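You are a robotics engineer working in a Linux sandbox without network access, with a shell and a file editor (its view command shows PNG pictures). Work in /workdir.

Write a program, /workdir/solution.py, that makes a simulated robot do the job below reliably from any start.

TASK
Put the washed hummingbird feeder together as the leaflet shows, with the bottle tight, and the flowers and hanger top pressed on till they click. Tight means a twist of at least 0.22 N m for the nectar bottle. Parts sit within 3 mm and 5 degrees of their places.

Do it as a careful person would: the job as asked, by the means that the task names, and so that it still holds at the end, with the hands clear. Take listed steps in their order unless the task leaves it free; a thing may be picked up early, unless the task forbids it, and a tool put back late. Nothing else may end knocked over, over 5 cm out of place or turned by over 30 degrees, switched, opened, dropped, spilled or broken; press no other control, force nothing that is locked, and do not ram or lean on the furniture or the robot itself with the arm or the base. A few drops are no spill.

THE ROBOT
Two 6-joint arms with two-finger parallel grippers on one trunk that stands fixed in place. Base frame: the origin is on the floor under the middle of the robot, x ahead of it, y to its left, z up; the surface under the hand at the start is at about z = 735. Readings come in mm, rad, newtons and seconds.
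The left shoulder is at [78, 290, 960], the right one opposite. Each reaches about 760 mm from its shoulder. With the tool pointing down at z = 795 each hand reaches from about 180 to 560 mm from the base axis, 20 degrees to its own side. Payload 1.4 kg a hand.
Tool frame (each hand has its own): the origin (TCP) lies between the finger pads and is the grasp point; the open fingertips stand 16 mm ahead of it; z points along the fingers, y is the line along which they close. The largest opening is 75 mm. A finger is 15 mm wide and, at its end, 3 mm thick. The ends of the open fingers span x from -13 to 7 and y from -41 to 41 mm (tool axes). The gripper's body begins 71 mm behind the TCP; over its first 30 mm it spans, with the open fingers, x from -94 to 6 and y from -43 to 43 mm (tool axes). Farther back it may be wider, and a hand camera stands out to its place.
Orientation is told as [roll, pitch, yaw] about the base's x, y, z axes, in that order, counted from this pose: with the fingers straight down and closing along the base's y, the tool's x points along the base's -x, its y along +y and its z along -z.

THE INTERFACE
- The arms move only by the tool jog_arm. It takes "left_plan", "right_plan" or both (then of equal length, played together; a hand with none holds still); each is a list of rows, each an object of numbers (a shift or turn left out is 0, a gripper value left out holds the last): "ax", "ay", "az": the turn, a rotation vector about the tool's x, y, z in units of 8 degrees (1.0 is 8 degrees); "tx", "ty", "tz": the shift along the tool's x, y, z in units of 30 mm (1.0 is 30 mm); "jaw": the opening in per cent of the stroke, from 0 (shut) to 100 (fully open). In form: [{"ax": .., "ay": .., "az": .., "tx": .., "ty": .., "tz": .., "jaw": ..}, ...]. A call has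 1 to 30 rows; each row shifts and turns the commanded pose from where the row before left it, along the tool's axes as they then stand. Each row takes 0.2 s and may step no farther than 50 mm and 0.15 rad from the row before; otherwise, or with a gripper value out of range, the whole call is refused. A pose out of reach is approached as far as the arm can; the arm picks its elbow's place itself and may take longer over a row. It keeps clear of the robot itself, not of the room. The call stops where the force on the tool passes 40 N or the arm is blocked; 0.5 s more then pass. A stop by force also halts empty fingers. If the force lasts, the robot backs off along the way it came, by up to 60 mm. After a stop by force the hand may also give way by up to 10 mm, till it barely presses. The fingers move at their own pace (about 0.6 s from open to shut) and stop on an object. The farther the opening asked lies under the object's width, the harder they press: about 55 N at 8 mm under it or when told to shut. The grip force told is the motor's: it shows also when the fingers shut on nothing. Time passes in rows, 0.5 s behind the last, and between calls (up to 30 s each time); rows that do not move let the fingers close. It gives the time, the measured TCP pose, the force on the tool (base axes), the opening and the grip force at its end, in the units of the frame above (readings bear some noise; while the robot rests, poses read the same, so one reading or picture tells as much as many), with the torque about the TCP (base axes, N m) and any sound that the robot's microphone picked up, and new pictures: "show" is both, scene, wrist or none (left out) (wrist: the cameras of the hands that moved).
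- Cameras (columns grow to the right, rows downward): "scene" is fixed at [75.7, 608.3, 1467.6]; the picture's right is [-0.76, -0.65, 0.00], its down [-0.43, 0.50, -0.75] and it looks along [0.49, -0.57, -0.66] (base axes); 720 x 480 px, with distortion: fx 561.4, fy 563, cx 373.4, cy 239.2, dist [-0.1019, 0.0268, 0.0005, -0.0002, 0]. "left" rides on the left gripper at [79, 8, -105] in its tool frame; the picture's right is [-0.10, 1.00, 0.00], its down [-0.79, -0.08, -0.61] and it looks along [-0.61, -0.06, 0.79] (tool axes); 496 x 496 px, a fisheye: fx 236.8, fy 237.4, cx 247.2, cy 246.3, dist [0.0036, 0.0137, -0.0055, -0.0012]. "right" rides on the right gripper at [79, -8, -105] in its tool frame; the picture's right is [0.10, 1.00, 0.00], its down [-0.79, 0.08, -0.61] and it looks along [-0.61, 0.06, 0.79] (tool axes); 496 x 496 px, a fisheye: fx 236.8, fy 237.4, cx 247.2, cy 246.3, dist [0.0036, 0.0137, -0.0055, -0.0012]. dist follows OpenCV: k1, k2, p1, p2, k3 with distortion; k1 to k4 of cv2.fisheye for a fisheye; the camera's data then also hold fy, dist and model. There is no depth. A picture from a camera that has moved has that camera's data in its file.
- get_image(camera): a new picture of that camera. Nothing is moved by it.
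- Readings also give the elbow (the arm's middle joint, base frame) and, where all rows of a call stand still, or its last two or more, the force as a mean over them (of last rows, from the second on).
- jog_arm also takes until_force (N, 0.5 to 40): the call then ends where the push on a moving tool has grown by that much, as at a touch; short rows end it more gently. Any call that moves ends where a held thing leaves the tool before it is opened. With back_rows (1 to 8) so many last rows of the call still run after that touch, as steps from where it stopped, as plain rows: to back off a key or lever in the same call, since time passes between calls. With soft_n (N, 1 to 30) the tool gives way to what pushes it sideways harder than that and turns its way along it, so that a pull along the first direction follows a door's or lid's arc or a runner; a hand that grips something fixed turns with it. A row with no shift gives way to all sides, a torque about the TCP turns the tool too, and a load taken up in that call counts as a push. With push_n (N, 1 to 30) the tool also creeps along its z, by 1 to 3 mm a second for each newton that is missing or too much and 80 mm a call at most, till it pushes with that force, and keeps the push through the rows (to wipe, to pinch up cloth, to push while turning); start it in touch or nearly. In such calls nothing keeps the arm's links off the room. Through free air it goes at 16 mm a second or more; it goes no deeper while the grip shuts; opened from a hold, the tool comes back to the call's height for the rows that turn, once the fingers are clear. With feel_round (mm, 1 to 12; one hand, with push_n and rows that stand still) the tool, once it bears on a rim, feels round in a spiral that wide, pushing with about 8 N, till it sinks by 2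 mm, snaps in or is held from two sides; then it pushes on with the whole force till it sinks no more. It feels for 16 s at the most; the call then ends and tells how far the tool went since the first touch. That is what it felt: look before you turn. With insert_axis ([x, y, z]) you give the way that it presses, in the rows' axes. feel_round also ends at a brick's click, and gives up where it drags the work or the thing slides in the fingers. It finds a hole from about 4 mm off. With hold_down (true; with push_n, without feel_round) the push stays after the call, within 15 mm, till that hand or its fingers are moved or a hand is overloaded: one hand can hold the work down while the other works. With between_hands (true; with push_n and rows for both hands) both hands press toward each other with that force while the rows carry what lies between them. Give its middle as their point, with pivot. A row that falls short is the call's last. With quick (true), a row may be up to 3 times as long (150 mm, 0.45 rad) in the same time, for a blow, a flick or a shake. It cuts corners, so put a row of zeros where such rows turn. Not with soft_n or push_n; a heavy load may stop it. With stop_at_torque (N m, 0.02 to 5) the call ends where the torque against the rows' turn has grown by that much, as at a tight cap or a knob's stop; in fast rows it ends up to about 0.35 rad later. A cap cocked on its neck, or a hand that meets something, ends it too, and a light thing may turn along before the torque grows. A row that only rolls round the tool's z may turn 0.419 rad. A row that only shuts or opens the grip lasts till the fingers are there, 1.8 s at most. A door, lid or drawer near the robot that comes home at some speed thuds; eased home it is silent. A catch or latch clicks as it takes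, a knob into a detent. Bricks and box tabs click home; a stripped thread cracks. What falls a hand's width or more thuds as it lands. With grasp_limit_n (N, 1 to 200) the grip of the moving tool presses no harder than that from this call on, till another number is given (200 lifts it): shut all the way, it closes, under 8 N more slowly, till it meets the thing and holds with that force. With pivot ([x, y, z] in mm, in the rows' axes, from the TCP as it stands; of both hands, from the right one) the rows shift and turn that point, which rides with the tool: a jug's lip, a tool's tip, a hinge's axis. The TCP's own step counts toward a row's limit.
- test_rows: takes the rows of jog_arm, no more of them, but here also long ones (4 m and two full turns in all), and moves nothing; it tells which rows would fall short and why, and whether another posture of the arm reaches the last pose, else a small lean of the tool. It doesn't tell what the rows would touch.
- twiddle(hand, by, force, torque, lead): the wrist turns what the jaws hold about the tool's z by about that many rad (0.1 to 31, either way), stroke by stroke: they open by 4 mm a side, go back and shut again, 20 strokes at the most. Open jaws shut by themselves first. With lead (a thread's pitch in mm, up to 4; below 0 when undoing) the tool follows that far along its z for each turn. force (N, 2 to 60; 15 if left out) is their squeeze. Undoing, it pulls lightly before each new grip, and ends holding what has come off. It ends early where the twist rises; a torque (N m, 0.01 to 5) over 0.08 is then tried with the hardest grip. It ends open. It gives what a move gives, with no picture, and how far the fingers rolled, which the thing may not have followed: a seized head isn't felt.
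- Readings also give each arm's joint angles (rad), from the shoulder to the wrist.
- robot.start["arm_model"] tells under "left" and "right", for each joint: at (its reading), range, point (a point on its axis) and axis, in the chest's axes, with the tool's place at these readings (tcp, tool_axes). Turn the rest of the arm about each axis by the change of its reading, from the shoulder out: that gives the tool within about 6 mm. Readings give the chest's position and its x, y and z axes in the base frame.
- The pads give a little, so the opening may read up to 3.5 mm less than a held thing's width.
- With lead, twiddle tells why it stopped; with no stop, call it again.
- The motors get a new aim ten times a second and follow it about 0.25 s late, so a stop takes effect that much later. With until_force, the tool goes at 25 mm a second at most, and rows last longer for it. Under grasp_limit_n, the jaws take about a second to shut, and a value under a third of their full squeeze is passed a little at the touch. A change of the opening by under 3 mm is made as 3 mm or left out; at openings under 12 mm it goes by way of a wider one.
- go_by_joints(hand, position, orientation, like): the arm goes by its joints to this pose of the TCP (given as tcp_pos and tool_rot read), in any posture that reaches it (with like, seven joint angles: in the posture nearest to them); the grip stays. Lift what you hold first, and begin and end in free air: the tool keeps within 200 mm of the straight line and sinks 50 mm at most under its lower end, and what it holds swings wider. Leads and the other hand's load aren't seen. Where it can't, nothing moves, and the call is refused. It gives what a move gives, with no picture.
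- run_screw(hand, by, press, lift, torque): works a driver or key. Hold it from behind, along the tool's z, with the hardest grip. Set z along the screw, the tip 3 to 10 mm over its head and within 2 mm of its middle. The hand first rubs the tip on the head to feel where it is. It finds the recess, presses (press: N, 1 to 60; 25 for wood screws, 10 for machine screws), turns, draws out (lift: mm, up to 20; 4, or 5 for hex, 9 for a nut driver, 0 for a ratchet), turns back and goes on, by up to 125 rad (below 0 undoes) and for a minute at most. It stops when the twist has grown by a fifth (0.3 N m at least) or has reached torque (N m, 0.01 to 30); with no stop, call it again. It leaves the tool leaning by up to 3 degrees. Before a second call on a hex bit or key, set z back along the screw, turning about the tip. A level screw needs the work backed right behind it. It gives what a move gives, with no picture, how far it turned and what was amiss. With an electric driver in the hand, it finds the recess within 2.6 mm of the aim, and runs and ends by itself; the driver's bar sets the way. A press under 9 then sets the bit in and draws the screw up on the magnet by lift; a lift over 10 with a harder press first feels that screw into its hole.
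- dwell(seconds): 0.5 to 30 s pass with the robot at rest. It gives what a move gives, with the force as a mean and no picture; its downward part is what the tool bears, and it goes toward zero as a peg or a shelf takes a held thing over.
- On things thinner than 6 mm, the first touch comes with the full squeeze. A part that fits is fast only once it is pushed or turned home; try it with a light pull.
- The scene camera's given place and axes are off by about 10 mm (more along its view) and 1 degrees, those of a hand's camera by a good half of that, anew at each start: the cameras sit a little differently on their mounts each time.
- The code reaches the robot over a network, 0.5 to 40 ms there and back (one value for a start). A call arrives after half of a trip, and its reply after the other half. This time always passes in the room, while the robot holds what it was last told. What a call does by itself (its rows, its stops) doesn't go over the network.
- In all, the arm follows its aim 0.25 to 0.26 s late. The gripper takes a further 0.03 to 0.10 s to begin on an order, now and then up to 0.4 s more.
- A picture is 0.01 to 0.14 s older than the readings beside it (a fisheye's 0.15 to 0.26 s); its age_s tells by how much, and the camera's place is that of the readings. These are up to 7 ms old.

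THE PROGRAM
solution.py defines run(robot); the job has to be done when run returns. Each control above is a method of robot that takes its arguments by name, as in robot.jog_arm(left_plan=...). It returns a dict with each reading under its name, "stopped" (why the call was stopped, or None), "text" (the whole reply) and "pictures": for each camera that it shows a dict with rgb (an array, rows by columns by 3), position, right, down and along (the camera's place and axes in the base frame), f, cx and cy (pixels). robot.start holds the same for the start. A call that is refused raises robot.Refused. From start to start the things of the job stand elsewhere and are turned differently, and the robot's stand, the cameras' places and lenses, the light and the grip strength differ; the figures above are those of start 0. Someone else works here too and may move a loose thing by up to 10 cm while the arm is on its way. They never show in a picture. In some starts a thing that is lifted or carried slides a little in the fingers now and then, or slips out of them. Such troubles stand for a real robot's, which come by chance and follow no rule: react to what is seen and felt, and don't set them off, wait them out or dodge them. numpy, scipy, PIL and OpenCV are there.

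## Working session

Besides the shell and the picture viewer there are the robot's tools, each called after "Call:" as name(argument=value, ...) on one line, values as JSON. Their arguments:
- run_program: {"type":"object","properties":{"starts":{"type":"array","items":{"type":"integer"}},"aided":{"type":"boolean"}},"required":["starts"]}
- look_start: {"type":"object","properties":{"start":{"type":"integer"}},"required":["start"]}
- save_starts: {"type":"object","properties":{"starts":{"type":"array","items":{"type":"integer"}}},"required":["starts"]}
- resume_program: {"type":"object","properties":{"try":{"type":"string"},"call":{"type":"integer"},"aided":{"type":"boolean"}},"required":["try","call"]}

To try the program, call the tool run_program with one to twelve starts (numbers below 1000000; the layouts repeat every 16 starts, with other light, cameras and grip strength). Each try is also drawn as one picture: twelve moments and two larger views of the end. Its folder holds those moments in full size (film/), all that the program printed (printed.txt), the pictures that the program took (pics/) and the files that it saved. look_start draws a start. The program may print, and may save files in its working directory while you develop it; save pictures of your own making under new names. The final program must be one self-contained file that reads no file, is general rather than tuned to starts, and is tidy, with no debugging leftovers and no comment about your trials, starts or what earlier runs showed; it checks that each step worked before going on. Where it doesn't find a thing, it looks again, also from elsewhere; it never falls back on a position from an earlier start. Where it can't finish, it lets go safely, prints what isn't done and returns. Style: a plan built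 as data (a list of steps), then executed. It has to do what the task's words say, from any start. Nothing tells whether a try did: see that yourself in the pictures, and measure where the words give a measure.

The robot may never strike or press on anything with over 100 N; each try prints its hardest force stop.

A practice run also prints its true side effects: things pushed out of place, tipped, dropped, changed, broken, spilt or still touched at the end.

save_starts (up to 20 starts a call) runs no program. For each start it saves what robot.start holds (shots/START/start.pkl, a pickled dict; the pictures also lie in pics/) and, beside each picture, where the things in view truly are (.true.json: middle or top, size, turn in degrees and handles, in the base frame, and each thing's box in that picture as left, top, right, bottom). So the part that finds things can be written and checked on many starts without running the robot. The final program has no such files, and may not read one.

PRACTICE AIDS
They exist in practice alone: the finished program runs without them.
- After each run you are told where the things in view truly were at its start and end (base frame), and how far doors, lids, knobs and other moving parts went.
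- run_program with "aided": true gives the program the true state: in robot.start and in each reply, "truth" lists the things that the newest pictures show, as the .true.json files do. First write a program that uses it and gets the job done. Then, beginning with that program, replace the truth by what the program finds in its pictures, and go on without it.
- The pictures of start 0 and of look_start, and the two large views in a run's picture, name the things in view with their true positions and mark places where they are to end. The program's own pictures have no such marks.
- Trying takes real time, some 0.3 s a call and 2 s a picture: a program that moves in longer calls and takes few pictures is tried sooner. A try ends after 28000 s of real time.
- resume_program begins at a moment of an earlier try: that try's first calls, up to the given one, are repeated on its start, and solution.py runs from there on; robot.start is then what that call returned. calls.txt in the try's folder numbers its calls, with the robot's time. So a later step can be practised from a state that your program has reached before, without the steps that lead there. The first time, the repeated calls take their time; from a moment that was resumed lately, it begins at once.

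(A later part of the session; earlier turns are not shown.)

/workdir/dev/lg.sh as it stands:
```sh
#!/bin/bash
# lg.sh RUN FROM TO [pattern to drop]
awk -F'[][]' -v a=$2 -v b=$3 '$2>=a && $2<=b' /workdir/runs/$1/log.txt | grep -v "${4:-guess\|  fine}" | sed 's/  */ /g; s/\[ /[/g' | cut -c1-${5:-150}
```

Call:
run_program(starts=[49,59,60,51,55,58,62,63,52,61,56], aided=true)

```text
start 49: the program ran to its end; ended at 2115 s after 1215 calls; force stops 0; side effects: none; picture: runs/050_start49/film.png
truly, at the start (base frame, mm): nectar dish middle [618.0, 23.0, 773.0], turned -177.0 degrees; feeder cover middle [648.0, 397.0, 758.0], turned -160.0 degrees; perch middle [518.0, 355.0, 754.0], turned 180.0 degrees; perch middle [353.0, 289.0, 742.0], turned 50.0 degrees; perch middle [599.0, 184.0, 754.0], turned -84.0 degrees; perch middle [445.0, 342.0, 754.0], turned 98.0 degrees; perch middle [486.0, 254.0, 754.0], turned -132.0 degrees; perch middle [373.0, 84.0, 742.0], turned -49.0 degrees; feeding flower middle [558.0, -153.0, 755.0], turned -58.0 degrees; feeding flower middle [447.0, -282.0, 755.0], turned 13.0 degrees; feeding flower middle [576.0, -208.0, 755.0], turned 80.0 degrees; feeding flower middle [511.0, -377.0, 743.0], turned 40.0 degrees; feeding flower middle [506.0, -193.0, 755.0], turned 175.0 degrees; feeding flower middle [369.0, -189.0, 743.0], turned -149.0 degrees; nectar bottle middle [655.0, -150.0, 814.0], turned -90.0 degrees; hanger top middle [613.0, -275.0, 769.0], turned -72.0 degrees
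truly, at the end (base frame, mm): nectar dish middle [481.0, -21.0, 773.0], turned -166.0 degrees; feeder cover middle [480.0, -21.0, 777.0], turned 134.0 degrees; perch middle [416.0, 45.0, 758.0], turned 135.0 degrees; perch middle [506.0, 67.0, 758.0], turned 74.0 degrees; perch middle [569.0, 1.0, 758.0], turned 14.0 degrees; perch middle [544.0, -87.0, 758.0], turned -45.0 degrees; perch middle [391.0, -44.0, 758.0], turned -166.0 degrees; perch middle [455.0, -110.0, 758.0], turned -106.0 degrees; feeding flower middle [435.0, -32.0, 784.0], turned 51.0 degrees; feeding flower middle [513.0, -55.0, 784.0], turned -70.0 degrees; feeding flower middle [493.0, 24.0, 784.0], turned 157.0 degrees; feeding flower middle [526.0, -10.0, 784.0], turned 152.0 degrees; feeding flower middle [448.0, 13.0, 784.0], turned -94.0 degrees; feeding flower middle [467.0, -66.0, 784.0], turned 143.0 degrees; nectar bottle middle [481.0, -21.0, 855.0], turned -98.0 degrees; hanger top middle [481.0, -21.0, 932.0], turned -57.0 degrees
5 mishaps; []

start 59: the program ran to its end; ended at 2121 s after 1189 calls; force stops 0; side effects: none; picture: runs/050_start59/film.png
truly, at the start (base frame, mm): nectar dish middle [624.0, -41.0, 773.0], turned -173.0 degrees; feeder cover middle [640.0, 235.0, 758.0], turned -90.0 degrees; perch middle [518.0, 305.0, 754.0], turned 180.0 degrees; perch middle [564.0, 368.0, 748.0], turned -141.0 degrees; perch middle [590.0, 124.0, 754.0], turned -96.0 degrees; perch middle [446.0, 305.0, 754.0], turned 180.0 degrees; perch middle [383.0, 303.0, 748.0], turned -26.0 degrees; perch middle [401.0, -139.0, 754.0], turned 29.0 degrees; feeding flower middle [569.0, -169.0, 755.0], turned -88.0 degrees; feeding flower middle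 [546.0, -418.0, 743.0], turned -151.0 degrees; feeding flower middle [389.0, -238.0, 743.0], turned 123.0 degrees; feeding flower middle [451.0, 99.0, 755.0], turned -5.0 degrees; feeding flower middle [517.0, -226.0, 755.0], turned -143.0 degrees; feeding flower middle [358.0, -305.0, 743.0], turned -78.0 degrees; nectar bottle middle [587.0, -316.0, 774.0], turned 166.0 degrees; hanger top middle [684.0, -295.0, 769.0], turned -139.0 degrees
truly, at the end (base frame, mm): nectar dish middle [481.0, -21.0, 773.0], turned -116.0 degrees; feeder cover middle [481.0, -21.0, 777.0], turned -176.0 degrees; perch middle [533.0, -97.0, 758.0], turned -55.0 degrees; perch middle [429.0, 55.0, 758.0], turned 124.0 degrees; perch middle [441.0, -104.0, 758.0], turned -115.0 degrees; perch middle [573.0, -14.0, 758.0], turned 4.0 degrees; perch middle [521.0, 62.0, 758.0], turned 64.0 degrees; perch middle [389.0, -28.0, 758.0], turned -175.0 degrees; feeding flower middle [434.0, -25.0, 784.0], turned -21.0 degrees; feeding flower middle [528.0, -18.0, 784.0], turned -139.0 degrees; feeding flower middle [461.0, -64.0, 784.0], turned 49.0 degrees; feeding flower middle [501.0, 21.0, 784.0], turned 49.0 degrees; feeding flower middle [455.0, 18.0, 784.0], turned -71.0 degrees; feeding flower middle [507.0, -60.0, 784.0], turned -90.0 degrees; nectar bottle middle [481.0, -21.0, 855.0], turned 108.0 degrees; hanger top middle [481.0, -21.0, 932.0], turned -106.0 degrees
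3 mishaps; []

start 60: the program ran to its end; ended at 1904 s after 1057 calls; force stops 0; side effects: none; picture: runs/050_start60/film.png
truly, at the start (base frame, mm): nectar dish middle [597.0, 52.0, 773.0], turned -170.0 degrees; feeder cover middle [640.0, 335.0, 758.0], turned -90.0 degrees; perch middle [491.0, 377.0, 754.0], turned -176.0 degrees; perch middle [528.0, 474.0, 742.0], turned 148.0 degrees; perch middle [536.0, 222.0, 754.0], turned 157.0 degrees; perch middle [421.0, 425.0, 754.0], turned -1.0 degrees; perch middle [486.0, 321.0, 754.0], turned -168.0 degrees; perch middle [386.0, 213.0, 749.0], turned -26.0 degrees; feeding flower middle [565.0, -81.0, 755.0], turned 19.0 degrees; feeding flower middle [433.0, -286.0, 743.0], turned -44.0 degrees; feeding flower middle [546.0, -282.0, 744.0], turned -162.0 degrees; feeding flower middle [465.0, -177.0, 755.0], turned 174.0 degrees; feeding flower middle [464.0, -225.0, 755.0], turned 180.0 degrees; feeding flower middle [370.0, -193.0, 743.0], turned 88.0 degrees; nectar bottle middle [685.0, -91.0, 774.0], turned 28.0 degrees; hanger top middle [692.0, -188.0, 769.0], turned -42.0 degrees
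truly, at the end (base frame, mm): nectar dish middle [464.0, -13.0, 773.0], turned 178.0 degrees; feeder cover middle [464.0, -13.0, 777.0], turned 178.0 degrees; perch middle [513.0, 66.0, 758.0], turned 58.0 degrees; perch middle [421.0, 69.0, 758.0], turned 119.0 degrees; perch middle [373.0, -9.0, 758.0], turned 178.0 degrees; perch middle [507.0, -94.0, 758.0], turned -62.0 degrees; perch middle [557.0, -16.0, 758.0], turned -2.0 degrees; perch middle [415.0, -90.0, 758.0], turned -123.0 degrees; feeding flower middle [511.0, -14.0, 784.0], turned 25.0 degrees; feeding flower middle [490.0, 27.0, 784.0], turned -94.0 degrees; feeding flower middle [486.0, -54.0, 784.0], turned 96.0 degrees; feeding flower middle [439.0, -52.0, 784.0], turned 33.0 degrees; feeding flower middle [418.0, -11.0, 784.0], turned 137.0 degrees; feeding flower middle [443.0, 29.0, 784.0], turned -172.0 degrees; nectar bottle middle [464.0, -13.0, 855.0], turned 100.0 degrees; hanger top middle [464.0, -13.0, 932.0], turned -29.0 degrees
1 mishaps; []

start 51: the program ran to its end; ended at 1891 s after 827 calls; force stops 0; side effects: feeder bottle is still touched; picture: runs/050_start51/film.png
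truly, at the start (base frame, mm): nectar dish middle [600.0, -60.0, 773.0], turned -90.0 degrees; feeder cover middle [640.0, 185.0, 758.0], turned -90.0 degrees; perch middle [514.0, 255.0, 754.0], turned -141.0 degrees; perch middle [573.0, 328.0, 742.0], turned 71.0 degrees; perch middle [529.0, 63.0, 754.0], turned 179.0 degrees; perch middle [432.0, 242.0, 754.0], turned -107.0 degrees; perch middle [451.0, 139.0, 754.0], turned -107.0 degrees; perch middle [444.0, 69.0, 754.0], turned -120.0 degrees; feeding flower middle [505.0, -210.0, 755.0], turned -53.0 degrees; feeding flower middle [500.0, -326.0, 755.0], turned 136.0 degrees; feeding flower middle [388.0, -330.0, 743.0], turned -174.0 degrees; feeding flower middle [551.0, -327.0, 755.0], turned -9.0 degrees; feeding flower middle [505.0, -471.0, 743.0], turned 78.0 degrees; feeding flower middle [575.0, -417.0, 755.0], turned -85.0 degrees; nectar bottle middle [585.0, -198.0, 774.0], turned -97.0 degrees; hanger top middle [672.0, -443.0, 763.0], turned 167.0 degrees
truly, at the end (base frame, mm): nectar dish middle [282.0, -110.0, 761.0], turned 120.0 degrees; feeder cover middle [283.0, -109.0, 765.0], turned 60.0 degrees; perch middle [191.0, -110.0, 746.0], turned -179.0 degrees; perch middle [444.0, -431.0, 751.0], turned -41.0 degrees; perch middle [329.0, -189.0, 746.0], turned -56.0 degrees; perch middle [237.0, -189.0, 746.0], turned -120.0 degrees; perch middle [237.0, -435.0, 742.0], turned 68.0 degrees; perch middle [375.0, -109.0, 746.0], turned 1.0 degrees; feeding flower middle [330.0, -109.0, 772.0], turned 117.0 degrees; feeding flower middle [306.0, -69.0, 772.0], turned -120.0 degrees; feeding flower middle [259.0, -69.0, 772.0], turned -11.0 degrees; feeding flower middle [306.0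, -150.0, 772.0], turned -25.0 degrees; feeding flower middle [236.0, -109.0, 772.0], turned 80.0 degrees; feeding flower middle [259.0, -150.0, 772.0], turned 144.0 degrees; nectar bottle middle [282.0, -110.0, 851.0], turned -103.0 degrees; hanger top middle [672.0, -443.0, 763.0], turned 166.0 degrees
STOPPED
6 mishaps; []

start 55: the program ran to its end; ended at 2213 s after 1292 calls; force stops 0; side effects: none; picture: runs/050_start55/film.png
truly, at the start (base frame, mm): nectar dish middle [600.0, -10.0, 773.0], turned -90.0 degrees; feeder cover middle [681.0, 318.0, 757.0], turned 12.0 degrees; perch middle [448.0, 255.0, 754.0], turned 88.0 degrees; perch middle [357.0, 326.0, 742.0], turned 165.0 degrees; perch middle [518.0, 155.0, 754.0], turned 180.0 degrees; perch middle [449.0, 315.0, 754.0], turned -93.0 degrees; perch middle [547.0, 368.0, 749.0], turned 135.0 degrees; perch middle [388.0, 130.0, 749.0], turned -178.0 degrees; feeding flower middle [461.0, -107.0, 755.0], turned 5.0 degrees; feeding flower middle [388.0, -349.0, 743.0], turned -102.0 degrees; feeding flower middle [350.0, -264.0, 743.0], turned -101.0 degrees; feeding flower middle [779.0, -284.0, 743.0], turned -138.0 degrees; feeding flower middle [544.0, -380.0, 746.0], turned 94.0 degrees; feeding flower middle [696.0, -396.0, 743.0], turned 127.0 degrees; nectar bottle middle [596.0, -190.0, 774.0], turned 90.0 degrees; hanger top middle [612.0, -308.0, 769.0], turned -162.0 degrees
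truly, at the end (base frame, mm): nectar dish middle [482.0, -7.0, 773.0], turned -176.0 degrees; feeder cover middle [483.0, -7.0, 777.0], turned 4.0 degrees; perch middle [534.0, -84.0, 758.0], turned -54.0 degrees; perch middle [574.0, -1.0, 758.0], turned 4.0 degrees; perch middle [431.0, 70.0, 758.0], turned 124.0 degrees; perch middle [441.0, -89.0, 758.0], turned -117.0 degrees; perch middle [390.0, -13.0, 758.0], turned -176.0 degrees; perch middle [523.0, 75.0, 758.0], turned 64.0 degrees; feeding flower middle [436.0, -10.0, 784.0], turned -29.0 degrees; feeding flower middle [457.0, 32.0, 784.0], turned -2.0 degrees; feeding flower middle [462.0, -49.0, 784.0], turned -167.0 degrees; feeding flower middle [530.0, -4.0, 784.0], turned 129.0 degrees; feeding flower middle [504.0, 35.0, 784.0], turned -89.0 degrees; feeding flower middle [509.0, -46.0, 784.0], turned 130.0 degrees; nectar bottle middle [482.0, -7.0, 855.0], turned -132.0 degrees; hanger top middle [482.0, -7.0, 932.0], turned -161.0 degrees
0 mishaps; []

start 58: the program ran to its end; ended at 2104 s after 1167 calls; force stops 0; side effects: none; picture: runs/050_start58/film.png
truly, at the start (base frame, mm): nectar dish middle [600.0, 140.0, 773.0], turned -90.0 degrees; feeder cover middle [655.0, 474.0, 758.0], turned 111.0 degrees; perch middle [518.0, 455.0, 754.0], turned 180.0 degrees; perch middle [357.0, 488.0, 742.0], turned -20.0 degrees; perch middle [487.0, 265.0, 754.0], turned -166.0 degrees; perch middle [446.0, 455.0, 754.0], turned 180.0 degrees; perch middle [378.0, 375.0, 747.0], turned -51.0 degrees; perch middle [388.0, 303.0, 749.0], turned 160.0 degrees; feeding flower middle [462.0, 2.0, 755.0], turned -98.0 degrees; feeding flower middle [368.0,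 -74.0, 743.0], turned 45.0 degrees; feeding flower middle [519.0, -89.0, 755.0], turned -174.0 degrees; feeding flower middle [505.0, -257.0, 743.0], turned -162.0 degrees; feeding flower middle [389.0, -269.0, 743.0], turned 65.0 degrees; feeding flower middle [369.0, -143.0, 743.0], turned 109.0 degrees; nectar bottle middle [592.0, -11.0, 774.0], turned -23.0 degrees; hanger top middle [686.0, -212.0, 769.0], turned 172.0 degrees
truly, at the end (base frame, mm): nectar dish middle [478.0, 10.0, 773.0], turned -70.0 degrees; feeder cover middle [478.0, 9.0, 777.0], turned -11.0 degrees; perch middle [569.0, -7.0, 758.0], turned -11.0 degrees; perch middle [448.0, 97.0, 758.0], turned 109.0 degrees; perch middle [388.0, 26.0, 758.0], turned 171.0 degrees; perch middle [509.0, -77.0, 758.0], turned -70.0 degrees; perch middle [538.0, 80.0, 758.0], turned 50.0 degrees; perch middle [419.0, -61.0, 758.0], turned -130.0 degrees; feeding flower middle [463.0, 54.0, 784.0], turned -133.0 degrees; feeding flower middle [432.0, 18.0, 784.0], turned -124.0 degrees; feeding flower middle [509.0, 45.0, 784.0], turned -68.0 degrees; feeding flower middle [494.0, -35.0, 784.0], turned 170.0 degrees; feeding flower middle [525.0, 1.0, 784.0], turned -174.0 degrees; feeding flower middle [448.0, -26.0, 784.0], turned 7.0 degrees; nectar bottle middle [478.0, 10.0, 855.0], turned 22.0 degrees; hanger top middle [478.0, 10.0, 932.0], turned -166.0 degrees
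4 mishaps; []

start 62: the program ran to its end; ended at 2031 s after 1096 calls; force stops 0; side effects: none; picture: runs/050_start62/film.png
truly, at the start (base frame, mm): nectar dish middle [600.0, 90.0, 773.0], turned -90.0 degrees; feeder cover middle [676.0, 413.0, 758.0], turned -179.0 degrees; perch middle [502.0, 433.0, 754.0], turned -3.0 degrees; perch middle [518.0, 330.0, 754.0], turned -180.0 degrees; perch middle [581.0, 230.0, 754.0], turned -166.0 degrees; perch middle [446.0, 405.0, 754.0], turned -180.0 degrees; perch middle [446.0, 330.0, 754.0], turned -180.0 degrees; perch middle [358.0, 275.0, 742.0], turned -134.0 degrees; feeding flower middle [471.0, -46.0, 755.0], turned -16.0 degrees; feeding flower middle [394.0, -115.0, 746.0], turned 69.0 degrees; feeding flower middle [715.0, -189.0, 755.0], turned 79.0 degrees; feeding flower middle [388.0, -266.0, 743.0], turned 179.0 degrees; feeding flower middle [551.0, -163.0, 755.0], turned -176.0 degrees; feeding flower middle [530.0, -259.0, 755.0], turned -134.0 degrees; nectar bottle middle [590.0, -96.0, 774.0], turned 35.0 degrees; hanger top middle [635.0, -229.0, 769.0], turned -35.0 degrees
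truly, at the end (base frame, mm): nectar dish middle [463.0, -15.0, 773.0], turned -174.0 degrees; feeder cover middle [463.0, -14.0, 777.0], turned 6.0 degrees; perch middle [371.0, -24.0, 758.0], turned -174.0 degrees; perch middle [517.0, -90.0, 758.0], turned -54.0 degrees; perch middle [501.0, 69.0, 758.0], turned 65.0 degrees; perch middle [555.0, -7.0, 758.0], turned 4.0 degrees; perch middle [425.0, -99.0, 758.0], turned -114.0 degrees; perch middle [409.0, 60.0, 758.0], turned 126.0 degrees; feeding flower middle [416.0, -19.0, 784.0], turned -74.0 degrees; feeding flower middle [436.0, 24.0, 784.0], turned 160.0 degrees; feeding flower middle [510.0, -10.0, 784.0], turned 137.0 degrees; feeding flower middle [482.0, 28.0, 784.0], turned -165.0 degrees; feeding flower middle [444.0, -57.0, 784.0], turned -16.0 degrees; feeding flower middle [490.0, -53.0, 784.0], turned -153.0 degrees; nectar bottle middle [463.0, -15.0, 855.0], turned 47.0 degrees; hanger top middle [463.0, -15.0, 932.0], turned -5.0 degrees
1 mishaps; []

start 63: the program ran to its end; ended at 2428 s after 1380 calls; force stops 0; side effects: none; picture: runs/050_start63/film.png
truly, at the start (base frame, mm): nectar dish middle [600.0, 40.0, 773.0], turned -90.0 degrees; feeder cover middle [640.0, 285.0, 758.0], turned -90.0 degrees; perch middle [495.0, 293.0, 754.0], turned 48.0 degrees; perch middle [369.0, 295.0, 742.0], turned -52.0 degrees; perch middle [521.0, 204.0, 754.0], turned 33.0 degrees; perch middle [446.0, 355.0, 754.0], turned -180.0 degrees; perch middle [509.0, 419.0, 749.0], turned 80.0 degrees; perch middle [446.0, 155.0, 754.0], turned 110.0 degrees; feeding flower middle [518.0, -144.0, 755.0], turned -39.0 degrees; feeding flower middle [400.0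, -333.0, 743.0], turned -170.0 degrees; feeding flower middle [457.0, -96.0, 755.0], turned -11.0 degrees; feeding flower middle [358.0, -282.0, 743.0], turned 127.0 degrees; feeding flower middle [567.0, -374.0, 743.0], turned 10.0 degrees; feeding flower middle [750.0, -239.0, 743.0], turned 105.0 degrees; nectar bottle middle [609.0, -152.0, 774.0], turned 35.0 degrees; hanger top middle [662.0, -289.0, 769.0], turned 70.0 degrees
truly, at the end (base frame, mm): nectar dish middle [473.0, -24.0, 773.0], turned -6.0 degrees; feeder cover middle [473.0, -25.0, 777.0], turned 174.0 degrees; perch middle [528.0, 50.0, 758.0], turned 51.0 degrees; perch middle [565.0, -34.0, 758.0], turned -7.0 degrees; perch middle [511.0, -109.0, 758.0], turned -66.0 degrees; perch middle [435.0, 60.0, 758.0], turned 115.0 degrees; perch middle [381.0, -15.0, 758.0], turned 175.0 degrees; perch middle [419.0, -99.0, 758.0], turned -126.0 degrees; feeding flower middle [427.0, -19.0, 784.0], turned -19.0 degrees; feeding flower middle [454.0, 18.0, 784.0], turned 31.0 degrees; feeding flower middle [501.0, 13.0, 784.0], turned 90.0 degrees; feeding flower middle [445.0, -62.0, 784.0], turned -118.0 degrees; feeding flower middle [492.0, -68.0, 784.0], turned -31.0 degrees; feeding flower middle [520.0, -30.0, 784.0], turned 74.0 degrees; nectar bottle middle [473.0, -24.0, 855.0], turned -116.0 degrees; hanger top middle [473.0, -24.0, 932.0], turned 95.0 degrees
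2 mishaps; []

start 52: the program ran to its end; ended at 2922 s after 1838 calls; force stops 0; side effects: none; picture: runs/050_start52/film.png
truly, at the start (base frame, mm): nectar dish middle [634.0, 47.0, 773.0], turned 4.0 degrees; feeder cover middle [640.0, 413.0, 758.0], turned -167.0 degrees; perch middle [519.0, 411.0, 754.0], turned 76.0 degrees; perch middle [452.0, 331.0, 754.0], turned 80.0 degrees; perch middle [546.0, 219.0, 754.0], turned 157.0 degrees; perch middle [459.0, 420.0, 754.0], turned 162.0 degrees; perch middle [386.0, 327.0, 742.0], turned 118.0 degrees; perch middle [397.0, -34.0, 749.0], turned 87.0 degrees; feeding flower middle [481.0, -33.0, 755.0], turned 2.0 degrees; feeding flower middle [365.0, -245.0, 743.0], turned -152.0 degrees; feeding flower middle [573.0, -298.0, 743.0], turned -95.0 degrees; feeding flower middle [752.0, -182.0, 743.0], turned 145.0 degrees; feeding flower middle [423.0, -295.0, 743.0], turned 68.0 degrees; feeding flower middle [520.0, -291.0, 743.0], turned 153.0 degrees; nectar bottle middle [700.0, -109.0, 774.0], turned -83.0 degrees; hanger top middle [606.0, -127.0, 769.0], turned -35.0 degrees
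truly, at the end (base frame, mm): nectar dish middle [473.0, -17.0, 773.0], turned -110.0 degrees; feeder cover middle [473.0, -17.0, 777.0], turned 130.0 degrees; perch middle [563.0, -1.0, 758.0], turned 9.0 degrees; perch middle [412.0, 53.0, 758.0], turned 131.0 degrees; perch middle [504.0, 70.0, 758.0], turned 68.0 degrees; perch middle [382.0, -34.0, 758.0], turned -169.0 degrees; perch middle [442.0, -104.0, 758.0], turned -109.0 degrees; perch middle [532.0, -88.0, 758.0], turned -50.0 degrees; feeding flower middle [427.0, -26.0, 784.0], turned -30.0 degrees; feeding flower middle [457.0, -62.0, 784.0], turned 126.0 degrees; feeding flower middle [503.0, -53.0, 784.0], turned -21.0 degrees; feeding flower middle [519.0, -9.0, 784.0], turned 85.0 degrees; feeding flower middle [489.0, 27.0, 784.0], turned -174.0 degrees; feeding flower middle [443.0, 19.0, 784.0], turned -22.0 degrees; nectar bottle middle [473.0, -17.0, 855.0], turned 129.0 degrees; hanger top middle [473.0, -17.0, 932.0], turned -6.0 degrees
16 mishaps; []

start 61: the program ran to its end; ended at 2164 s after 1224 calls; force stops 0; side effects: none; picture: runs/050_start61/film.png
truly, at the start (base frame, mm): nectar dish middle [646.0, 109.0, 773.0], turned -89.0 degrees; feeder cover middle [639.0, 397.0, 758.0], turned -168.0 degrees; perch middle [518.0, 405.0, 754.0], turned -180.0 degrees; perch middle [518.0, 330.0, 754.0], turned 180.0 degrees; perch middle [575.0, 259.0, 754.0], turned 132.0 degrees; perch middle [455.0, 425.0, 754.0], turned 58.0 degrees; perch middle [358.0, 428.0, 742.0], turned -38.0 degrees; perch middle [395.0, 163.0, 751.0], turned 105.0 degrees; feeding flower middle [510.0, -119.0, 755.0], turned -83.0 degrees; feeding flower middle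 [780.0, -211.0, 743.0], turned -36.0 degrees; feeding flower middle [452.0, -74.0, 755.0], turned -79.0 degrees; feeding flower middle [376.0, -163.0, 743.0], turned -97.0 degrees; feeding flower middle [455.0, -318.0, 743.0], turned 129.0 degrees; feeding flower middle [573.0, -300.0, 743.0], turned 52.0 degrees; nectar bottle middle [601.0, -52.0, 774.0], turned -158.0 degrees; hanger top middle [591.0, -223.0, 769.0], turned 75.0 degrees
truly, at the end (base frame, mm): nectar dish middle [471.0, -5.0, 773.0], turned 175.0 degrees; feeder cover middle [471.0, -5.0, 777.0], turned 115.0 degrees; perch middle [510.0, -89.0, 758.0], turned -65.0 degrees; perch middle [418.0, -81.0, 758.0], turned -125.0 degrees; perch middle [432.0, 78.0, 758.0], turned 115.0 degrees; perch middle [563.0, -13.0, 758.0], turned -5.0 degrees; perch middle [379.0, 3.0, 758.0], turned 175.0 degrees; perch middle [524.0, 70.0, 758.0], turned 55.0 degrees; feeding flower middle [444.0, -43.0, 784.0], turned -145.0 degrees; feeding flower middle [518.0, -9.0, 784.0], turned -99.0 degrees; feeding flower middle [451.0, 38.0, 784.0], turned 18.0 degrees; feeding flower middle [424.0, 0.0, 784.0], turned -90.0 degrees; feeding flower middle [498.0, 34.0, 784.0], turned 55.0 degrees; feeding flower middle [491.0, -47.0, 784.0], turned -27.0 degrees; nectar bottle middle [471.0, -5.0, 855.0], turned 100.0 degrees; hanger top middle [471.0, -5.0, 932.0], turned 61.0 degrees
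1 mishaps; []

start 56: the program ran to its end; ended at 2220 s after 1242 calls; force stops 0; side effects: none; picture: runs/050_start56/film.png
truly, at the start (base frame, mm): nectar dish middle [600.0, 40.0, 773.0], turned -90.0 degrees; feeder cover middle [640.0, 285.0, 758.0], turned -90.0 degrees; perch middle [518.0, 355.0, 754.0], turned 180.0 degrees; perch middle [387.0, 274.0, 749.0], turned -86.0 degrees; perch middle [508.0, 175.0, 754.0], turned -150.0 degrees; perch middle [444.0, 357.0, 754.0], turned -120.0 degrees; perch middle [429.0, 428.0, 742.0], turned -44.0 degrees; perch middle [393.0, 80.0, 751.0], turned 131.0 degrees; feeding flower middle [501.0, -116.0, 755.0], turned -172.0 degrees; feeding flower middle [448.0, -209.0, 755.0], turned -83.0 degrees; feeding flower middle [580.0, -192.0, 755.0], turned -96.0 degrees; feeding flower middle [721.0, -229.0, 755.0], turned -84.0 degrees; feeding flower middle [489.0, -349.0, 743.0], turned 173.0 degrees; feeding flower middle [406.0, -313.0, 755.0], turned 143.0 degrees; nectar bottle middle [658.0, -95.0, 774.0], turned -64.0 degrees; hanger top middle [596.0, -329.0, 767.0], turned -146.0 degrees
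truly, at the end (base frame, mm): nectar dish middle [499.0, 8.0, 773.0], turned -51.0 degrees; feeder cover middle [499.0, 7.0, 777.0], turned -171.0 degrees; perch middle [590.0, 22.0, 758.0], turned 9.0 degrees; perch middle [532.0, 94.0, 758.0], turned 69.0 degrees; perch middle [408.0, -7.0, 758.0], turned -171.0 degrees; perch middle [441.0, 79.0, 758.0], turned 129.0 degrees; perch middle [557.0, -64.0, 758.0], turned -51.0 degrees; perch middle [466.0, -79.0, 758.0], turned -111.0 degrees; feeding flower middle [452.0, 0.0, 784.0], turned 44.0 degrees; feeding flower middle [482.0, -37.0, 784.0], turned 173.0 degrees; feeding flower middle [469.0, 44.0, 784.0], turned -117.0 degrees; feeding flower middle [545.0, 14.0, 784.0], turned 33.0 degrees; feeding flower middle [528.0, -30.0, 784.0], turned 168.0 degrees; feeding flower middle [516.0, 51.0, 784.0], turned 139.0 degrees; nectar bottle middle [499.0, 8.0, 855.0], turned -136.0 degrees; hanger top middle [499.0, 8.0, 932.0], turned -54.0 degrees
6 mishaps; []
```

```bash
cd /workdir; grep -H "MISHAP" runs/050_start*/log.txt | sed 's/runs\/050_start//; s/\/log.txt//; s/MISHAP//' | cut -c1-110; n=$(grep -m1 "set the bottle" runs/050_start51/log.txt | tr -d '[' | cut -d']' -f1); dev/lg.sh 050_start51 $n 900 "guess\|fine" 130 | tail -70
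```

```text
49:[640]  the fingers missed the flower
49:[644]  the flower lies otherwise than it seemed to
49:[675]  the flower lies otherwise than it seemed to
49:[691]  the left arm stopped (stopped in row 6 (left hand): the held thing left the tool; the commanded pose
49:[709]  the flower lies otherwise than it seemed to
51:[770]  the right arm stopped (right hand out of reach, approached as far as the arm can)
51:[779]  the bottle is gone from its place
51:[799]  the bottle is gone from its place
51:[815]  the bottle is gone from its place
51:[822]  the bottle lies otherwise than it seemed to
51:[827]  the bottle lies otherwise than it seemed to
52:[111]  the perch lies otherwise than it seemed to
52:[717]  a place is out of reach
52:[723]  the bottle lies otherwise than it seemed to
52:[745]  the bottle did not come along
52:[771]  the flower did not come along
52:[796]  the bottle did not come along
52:[870]  the flower did not come along
52:[918]  the bottle did not come along
52:[1028]  the flower did not come along
52:[1053]  the flower did not come along
52:[1077]  the flower did not come along
52:[1100]  the flower did not come along
52:[1122]  the flower did not come along
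52:[1189]  the flower did not come along
52:[1213]  the flower did not come along
52:[1235]  the flower did not come along
56:[257]  the perch lies otherwise than it seemed to
56:[372]  the left arm stopped (stopped in row 4 (left hand): the held thing left the tool; the commanded pose
56:[458]  the perch lies otherwise than it seemed to
56:[720]  the flower lies otherwise than it seemed to
56:[794]  the bottle lies otherwise than it seemed to
56:[799]  the bottle lies otherwise than it seemed to
58:[513]  the left arm stopped (stopped in row 8 (left hand): the held thing left the tool; the commanded pose
58:[769]  the flower lies otherwise than it seemed to
58:[819]  the bottle lies otherwise than it seemed to
58:[822]  the bottle is gone from its place
59:[310]  the left arm stopped (stopped in row 6 (left hand): the held thing left the tool; the commanded pose
59:[367]  the perch lies otherwise than it seemed to
59:[590]  the right arm stopped (stopped in row 1 (right hand): the held thing left the tool; the commanded po
60:[259]  the perch does not sit right
61:[69]  the flower lies otherwise than it seemed to
62:[205]  the bottle lies otherwise than it seemed to
63:[553]  the flower lies otherwise than it seemed to
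63:[651]  the flower does not go on
[748] found [-3.4 2.7 0. -0.2 0.8 1. ]
[748] raw [-0.2 0.1 -2. ]
[752] follow bottle 0.56 0.55 251 [0.6 1.3 0. 6.8 1.9 -0.4]
[752] at [0.6 1. -0.6 0.1 -0.1 0. ]
[753] width 55.10 55
[754] width 54.30 55
[756] follow bottle 0.52 0.56 224 [-0.3 0.3 0. 2. -0.4 -0.1]
[758] feeder 0.60 1005 [0.8 -2.6 0.2 -0. 0. -0.6]
[758] follow bottle 0.51 0.51 225 [-0. 0. 0. 0.4 0.1 16.1]
[758] enter 0 0 [-7.7 -2.5 24.1 -0.4 0.5 0. ] [-0.5 -0.5 0.6]
[760] feeder 0.58 955 [-0.5 0.3 -0.3 -0.1 0.1 -0. ]
[760] follow bottle 0.53 0.53 226 [0.1 -0. -0.1 0. -0.1 3.9]
[760] enter 1 0 [3.7 1.9 19.2 0.5 -0.4 -0. ] [0.5 -0.3 0.8]
[762] feeder 0.57 980 [-0.3 0.2 -0.4 -0. -0.1 -0.1]
[762] follow bottle 0.53 0.54 227 [0.1 0. -0.1 0.1 -0.1 -3.8]
[762] enter 2 0 [-0.2 0. 15.9 0.8 -0.7 -0. ] [-0.3 -0.2 0.5]
[764] feeder 0.56 968 [4.6 4.4 -0.4 0. 0.1 0.3]
[764] follow bottle 0.53 0.54 230 [0. 0.1 -0.1 -0.2 -0.5 10.6]
[764] enter 10 1 [0.7 -0.2 11.2 1.8 -2.3 -0. ] [-0.3 -1.3 1.8]
[766] feeder 0.59 999 [-4.2 -3.3 1. 0.1 -0.2 0.2]
[766] follow bottle 0.54 0.54 225 [-0. 0.1 -0. -0. 0.1 1.1]
[766] pulled [-2.3 -2.5 18.8 0.5 -0.2 -0. ] [0.6 -0.2 -0.9]
[768] feeder 0.55 970 [0.6 0.1 -0.5 0.5 -0. -0.4]
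[768] follow bottle 0.45 0.54 246 [-0.7 0.9 -1.3 0.7 -0.2 2.6]
[770] t=1544.1 right n=30 {} p=[66. -492.1 821.7] F=[0.3, -0.2, 0.9] M=[-0.08, -0.3, 0.09] w=53.2 stop=None {'right hand out of re
[770] MISHAP the right arm stopped (right hand out of reach, approached as far as the arm can)
[770] ==== STEP set the bottle on the post t 1544.10 cpu 322 wall 1900
[774] follow bottle 0.06 0.09 253 [0.4 -0.4 2.4 0.9 -0.3 -0.4]
[774] seen hanger [352.7 109.3 759.2] 121.72 -0.05 was 0.27
[774] seen bottle [291.9 -93.5 801. ] 63.57 -0.32 was 0.28
[774] seen hanger [390. 35.9 778.2] 106.13 -0.05 was 0.27
[779] by edges bottle 0.14 251 [11.5 -13.8 -13.6 0.2 0.4 16.1]
[779] MISHAP the bottle is gone from its place
[779] ==== STEP set the bottle on the post t 1593.00 cpu 346 wall 1994
[795] seen bottle [378.8 -18.5 808.8] 16.70 -0.09 was -inf
[795] seen hanger [380.3 -102.3 774.1] 8.05 -0.09 was 0.27
[795] leg bottle [379.6 -13.9 818.1] 16.70 right 0.99 0 [456.4 -44.6 885.5] 5.74 20.23
[799] seen hanger [346. -50.8 767.7] 0.43 0.30 was 0.27
[799] seen hanger [347.7 17.8 749.1] 44.28 0.08 was 0.30
[799] by edges bottle 0.12 253 [3.3 -10.3 0.6 -1.4 -8.7 -6.9]
[799] MISHAP the bottle is gone from its place
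[799] ==== STEP set the bottle on the post t 1663.80 cpu 405 wall 2132
[803] seen hanger [309.1 -80.4 764.7] 30.28 -0.07 was 0.30
[803] seen hanger [363.7 13.5 756.1] 105.00 -0.26 was 0.30
[803] seen hanger [366.7 -78.7 760.8] 45.74 -0.18 was 0.30
[803] seen hanger [296.5 -18. 738.5] 110.11 -0.12 was 0.30
[811] seen hanger [380.4 -99.1 775.7] 14.94 -0.22 was 0.30
[811] seen bottle [343.6 -18.9 789.9] 56.43 -0.38 was -inf
[811] seen bottle [746.4 -0.6 786.2] 88.41 -0.56 was -0.38
[811] leg bottle [345.4 -12. 801.9] 56.43 right 1.01 None [323.5 -233.7 764.8] 18.57 15.00
[815] seen hanger [315.5 -26.6 781.5] 41.83 0.16 was 0.30
[815] by edges bottle 0.19 250 [-4.3 10.4 -0.9 -4.4 -9.3 -10.7]
[815] MISHAP the bottle is gone from its place
[815] ==== STEP set the bottle on the post t 1777.60 cpu 481 wall 2266
[819] seen hanger [321.6 -82. 759.8] 46.02 -0.08 was 0.30
[819] seen hanger [292.7 22.7 796.4] 96.26 -0.15 was 0.30
[819] seen bottle [317.3 -25.7 772.5] 86.07 -0.16 was -inf
[819] leg bottle [314.8 -19.4 782.4] 86.07 left 1.43 None [301.9 108.9 769.6] 16.07 10.00
[822] seen hanger [319.5 -93.1 771.4] 39.34 0.09 was 0.30
[822] seen bottle [367.7 -62.4 764.7] 44.42 -0.30 was -inf
[822] found [37.8 -37.2 -16.6 -21.2 -125.5 23.5]
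[822] MISHAP the bottle lies otherwise than it seemed to
[822] ==== STEP set the bottle on the post t 1852.10 cpu 542 wall 2365
[824] leg bottle [360.8 -56.2 775.2] 44.42 left 1.13 None [297.5 111.4 839.6] 36.04 10.00
[827] gone hanger [346.4 -50. 762.3]
[827] seen bottle [285.4 -226.6 737.6] 122.09 0.07 was -inf
[827] seen hanger [286.1 -88.5 753.7] 139.33 -0.01 was -inf
[827] found [-44.5 -200. -77.1 94.1 -32.1 97.4]
[827] MISHAP the bottle lies otherwise than it seemed to
[827] ==== STEP set the bottle on the post t 1891.20 cpu 575 wall 2433
```

```bash
cd /workdir; dev/lg.sh 050_start52 690 1330 "guess\|fine\|follow\|touch\|STEP\|seen [hp]\|raw\|width\|feeder\|enter\|press" 140 | awk '!/dragged/ || (++n%2==0)' | head -120
```

```text
[701] t=1427.6 right n=2 {} p=[525.7 -36. 802.9] F=[-0.6, 0.8, 10.8] M=[0.01, -0.08, 0.01] w=27.2 stop=None {'heard': 'snap'}
[705] seated ('flower', 0) [0.2 -0.5 -0.1 -0.8 -1.2 0. ]
[705] drag flower [759. -197.9 742.6] right 16.18 [10. -70. 0.] 52.50 [-0.2 -0.8 -0.6] [0.19, 1.28, 0.92, -0.02, -0.11, -0.82] ['bottle']
[705] leg bottle [705. -121.4 775.3] 90.42 right 5.21 None [296.3 -16.4 769.8] 33.03 15.00
[708] seen bottle [709.5 -122.3 774.1] 90.05 0.23 was -inf
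[708] found [4. -0.7 -0.3 0.4 0. 0.4]
[717] at [3.8 2.6 -1.1 -1.8 -0. -1. ]
[717] MISHAP a place is out of reach
[719] drag flower [759. -197.9 742.6] right 16.25 [10. -70. 0.] 55.00 [-0.2 -0.8 -0.6] [0.19, 1.26, 1.0, -0.13, -0.12, -0.81] ['bottle']
[719] drag bottle [713.1 -120.2 773.4] right 7.31 [-35. 70. 0.] 45.00 [-0.1 -0.9 -0.5] [0.3, 1.12, 0.94, 0.25, -0.11, -0.84] []
[723] seen bottle [729.7 -116.4 773.9] 90.12 0.30 was -inf
[723] found [13.9 21.1 1.2] [1.3 1.6 -1.4]
[723] MISHAP the bottle lies otherwise than it seemed to
[723] drag flower [759. -197.9 742.6] right 16.56 [10. -70. 0.] 52.50 [-0.3 -0.8 -0.6] [0.23, 1.31, 0.86, 0.0, 0.06, -0.69] ['bottle']
[723] drag bottle [728.4 -118.1 775.3] right 7.66 [-45. 60. 0.] 50.00 [-0.1 -0.8 -0.5] [0.33, 1.16, 0.92, 0.14, -0.09, -0.81] []
[726] seen bottle [729.5 -116.1 774.2] 90.23 0.31 was -inf
[726] found [0.4 0.8 0. ] [1. 1.3 -1.2]
[739] bearing [0.2 0.3 -2.4 0. -0. 0.2]
[745] seen bottle [731.4 -115.9 773.8] 90.12 0.29 was -inf
[745] MISHAP the bottle did not come along
[745] drag flower [759. -197.9 742.6] right 10.60 [10. -70. 0.] 57.50 [-0.5 0.7 -0.5] [0.06, 1.32, 0.94, -0.16, -0.23, 0.87] []
[748] seen flower [760.1 -195.6 742.2] 0.34 0.40 was -inf
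[748] found [-1.6 2.5 0.6] [2.8 -0.1 -1.2]
[763] bearing [-1.1 -0.4 -1.3 0.1 -0.3 -0.1]
[765] dragged [9.7 -17.1 -0.8 0.4 -0.1 0.1] [-1.9 -0.1 1. ]
[767] dragged [11.1 -69.9 -4.5 -0.1 0.2 0. ] [-3.6 -0.4 0.6]
[771] seen flower [761.7 -197.8 742.4] 0.37 0.54 was -inf
[771] MISHAP the flower did not come along
[771] drag flower [759.6 -198.7 743.2] right 16.73 [10. -70. 0.] 55.00 [-0.2 -0.8 -0.6] [0.19, 1.27, 0.98, -0.12, -0.12, -0.81] ['bottle']
[771] drag bottle [727.4 -119.3 776.8] right 7.63 [-45. 65. 0.] 52.50 [-0.1 -0.8 -0.6] [0.33, 1.13, 1.01, 0.04, -0.1, -0.81] []
[775] seen bottle [731.2 -115.1 772.7] 90.23 0.35 was -inf
[775] found [-1.5 -0.2 -0.2] [3.8 4.5 -3.9]
[790] bearing [-0.7 -0.6 -2. 0.1 -0.3 -0. ]
[796] seen bottle [732.7 -115.1 773.6] 90.28 0.28 was -inf
[796] MISHAP the bottle did not come along
[796] drag flower [759.6 -198.7 743.2] right 16.10 [10. -70. 0.] 52.50 [-0.2 -0.8 -0.6] [0.19, 1.29, 0.9, -0.01, -0.11, -0.82] ['bottle']
[796] drag bottle [725.7 -120.6 778. ] right 7.68 [-45. 65. 0.] 52.50 [-0.6 0.6 -0.6] [0.24, 1.13, 1.0, 0.04, -0.02, 0.83] []
[799] seen bottle [733.2 -115. 772.9] 90.80 0.25 was -inf
[799] found [-1.8 6.7 -0. ] [8.1 -0.8 -5. ]
[814] bearing [2.2 -0.4 -1.6 -0.1 0.3 0.2]
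[816] dragged [-12.6 8.4 -0.8 -0.2 -0.5 -0.1] [2. 0.5 1. ]
[821] seen bottle [726.6 -107.2 773.6] 90.75 0.16 was -inf
[821] seen bottle [755. 254.6 772.1] 90.14 -0.53 was 0.16
[823] drag flower [759.6 -198.7 743.2] right 9.54 [10. -75. 0.] 50.00 [-0.1 -0.8 -0.5] [0.15, 1.32, 0.8, 0.13, -0.27, -0.96] []
[826] seen flower [762.5 -197.6 742. ] 0.30 0.59 was -inf
[826] found [1.6 -0.7 -0.1] [1.3 1.8 -1.2]
[839] bearing [0.5 -0.2 -0.4 0.2 -0.1 -0.1]
[841] dragged [9.1 -17. -5.2 -0. 0.3 -0.6] [3.1 1. -0.5]
[846] seen flower [762.1 -206.9 745.6] 62.85 0.44 was -inf
[846] drag flower [760.9 -209. 746.4] right 7.77 [10. -75. 0.] 55.00 [-0.3 -0.8 -0.6] [0.21, 1.27, 0.94, -0.07, 0.06, -0.69] []
[849] seen flower [761.6 -202.7 744.2] 63.11 0.57 was -inf
[849] found [-2.6 3.8 -0.1] [3.2 2.4 -2.1]
[863] bearing [-0.2 0. -8.7 -0.1 0.4 -0.1]
[865] dragged [8.4 -14.2 -4.3 -0.1 0.3 -0.2] [1.6 -1.1 0.5]
[870] seen flower [762. -206.4 745.2] 63.72 0.51 was -inf
[870] seen bottle [806.5 -138.3 766.3] 93.37 -0.25 was 0.16
[870] MISHAP the flower did not come along
[870] drag flower [760.7 -207.8 745.8] right 7.94 [10. -75. 0.] 52.50 [-0.3 -0.8 -0.6] [0.21, 1.29, 0.85, 0.03, 0.05, -0.69] []
[873] seen flower [763. -203.9 743.7] 63.23 0.57 was -inf
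[873] found [-1.1 1.6 0. ] [3.2 2.3 -2.2]
[886] bearing [-0.7 1.5 -8.9 -0.2 -0. -0. ]
[888] dragged [11.5 -13.1 -1.2 0. 0.1 -0.1] [1.9 0. -1. ]
[893] seen flower [760.3 -191.8 742. ] 0.29 0.46 was -inf
[893] drag flower [758.1 -194.3 743.2] right 16.20 [15. -75. 0.] 52.50 [-0.2 -0.8 -0.6] [0.19, 1.28, 0.92, -0.02, -0.11, -0.82] ['bottle']
[893] drag bottle [719.4 -105.5 776.4] right 7.48 [-45. 65. 0.] 50.00 [-0.1 -0.8 -0.5] [0.35, 1.14, 0.96, 0.12, -0.09, -0.81] []
[896] seen bottle [725.5 -105.3 773. ] 90.23 0.40 was -inf
[896] found [1.1 -5.5 1.7] [4.7 5.6 -5.3]
[911] bearing [2.8 1.1 -1.5 0.3 -0.9 -0. ]
[913] dragged [-8.5 5. 0.8 -0.5 -1. -0.3] [1.8 0.4 0.9]
[918] seen bottle [719.8 -99.1 773.7] 90.28 0.38 was -inf
[918] MISHAP the bottle did not come along
[918] drag flower [758.1 -194.3 743.2] right 16.45 [15. -75. 0.] 52.50 [-0.2 -0.8 -0.6] [0.19, 1.28, 0.92, -0.02, -0.11, -0.82] ['bottle']
[918] drag bottle [716.3 -101.7 776.1] right 7.56 [-40. 65. 0.] 50.00 [-0.6 0.5 -0.5] [0.27, 1.16, 0.92, 0.14, -0.02, 0.82] []
[921] seen bottle [720.8 -99.7 772.7] 89.89 0.29 was -inf
[921] found [0.3 2.3 -0.8] [4.1 -0.4 -2.8]
[936] bearing [1.6 2.3 -1.8 0.2 -0.6 0.1]
[938] dragged [-12.9 6.5 -1.9 -0.2 -0.1 -0.1] [0.7 -0.6 2.2]
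[943] seen bottle [708.6 -95.4 773.9] 90.30 0.13 was -inf
[943] drag flower [758.1 -194.3 743.2] right 16.20 [15. -75. 0.] 52.50 [-0.2 -0.8 -0.6] [0.19, 1.28, 0.92, -0.02, -0.11, -0.82] ['bottle']
[943] leg bottle [705.4 -94.4 775.2] 90.30 right 2.85 None [498. -389.5 763.2] 56.06 55.00
[946] by edges bottle 0.55 120 [2.9 -0.4 -2.4 -4.2 -10.6 -0.6]
[946] seen bottle [709.1 -95.1 772.5] 90.50 0.25 was -inf
[946] found [-0.4 -11.8 -0.7 -0.2 0.1 -0.6]
[953] at [1.7 3.9 -0.4 0.7 -0.3 -0.3]
[958] at [2. -0.6 3.9 0.6 -0.3 -1.6]
[963] at [0.2 -1. -1.3 0.3 0.2 -1.6]
[970] gone flower [758.1 -194.3 743.2]
[976] by edges bottle 0.48 116 [3.5 1.4 0.7 5.3 -0.2 2.9]
[976] seen bottle [504.3 -385.2 762.5] 91.06 0.18 was -inf
[979] seen flower [755.2 -190.7 742.6] 0.95 0.24 was -inf
[979] drag flower [753.8 -190.7 743.3] right 8.13 [15. -75. 0.] 52.50 [-0.2 -0.8 -0.6] [0.2, 1.26, 0.96, -0.04, -0.11, -0.82] []
[982] seen flower [758.6 -193.4 742. ] 0.31 0.58 was -inf
[982] found [3.2 -4.1 -0.1] [2. 1.8 -1.4]
[996] bearing [1.4 0.5 -0.4 -0.2 -0.4 0.2]
[998] dragged [9. -16.2 -3.8 -0.2 1.4 -0.2] [-2.5 -0.7 0.4]
[1003] seen flower [760.7 -201.5 745.6] 63.39 0.49 was -inf
[1003] drag flower [759.3 -203.4 746.4] right 7.75 [10. -75. 0.] 55.00 [-0.3 -0.8 -0.6] [0.22, 1.26, 0.95, -0.08, 0.06, -0.69] []
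[1006] seen flower [760.1 -199.4 744.3] 63.21 0.57 was -inf
[1006] found [-2.4 1.7 0.1] [3.1 2.4 -2.2]
[1021] bearing [-0.4 0.7 -9.8 -0.2 0.1 0.1]
[1023] dragged [9.5 -14.1 -1.4 -0.1 -0.1 -0.3] [0.6 0.3 -0.5]
[1028] seen flower [761.3 -200.5 745.2] 63.92 0.47 was -inf
[1028] MISHAP the flower did not come along
[1028] drag flower [759. -202.9 746.3] right 7.80 [10. -75. 0.] 52.50 [-0.2 -0.8 -0.6] [0.18, 1.26, 0.92, -0.0, -0.11, -0.82] []
[1031] seen flower [760.5 -197.7 744. ] 63.55 0.58 was -inf
[1031] found [-1. 2.5 -0.1] [2.7 2.8 -2.2]
[1046] bearing [0.5 -0.7 -7.4 -0. -0.2 0. ]
[1048] dragged [9.1 -14.2 -0.9 -0.2 0.2 -0.2] [0.4 -0.5 -0.1]
[1053] seen flower [762.4 -201.6 745.8] 67.64 0.45 was -inf
[1053] MISHAP the flower did not come along
[1053] drag flower [761.3 -203.2 746.4] right 7.87 [10. -75. 0.] 52.50 [-0.2 -0.8 -0.6] [0.18, 1.27, 0.91, 0.01, -0.12, -0.82] []
[1056] seen flower [762.8 -199. 744.2] 67.08 0.57 was -inf
[1056] found [-0.8 1.9 -0.2] [2.4 2.5 -2. ]
[1069] bearing [0.2 -0.2 -8.3 -0.1 -0.2 0.2]
[1071] dragged [5.1 -14. -4.1 -0.2 0.4 -0.5] [-0.6 -0.2 0.4]
[1073] dragged [6.9 -54.5 -15.5 0. 0.9 0.4] [3.5 0.1 -0.6]
[1077] seen flower [761.4 -200.5 745. ] 63.60 0.40 was -inf
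[1077] MISHAP the flower did not come along
[1077] drag flower [758.9 -204.6 746.4] right 7.99 [10. -75. 0.] 52.50 [-0.2 -0.8 -0.6] [0.18, 1.26, 0.92, -0.0, -0.11, -0.82] []
[1080] seen flower [760.8 -199.6 744.1] 63.39 0.57 was -inf
```

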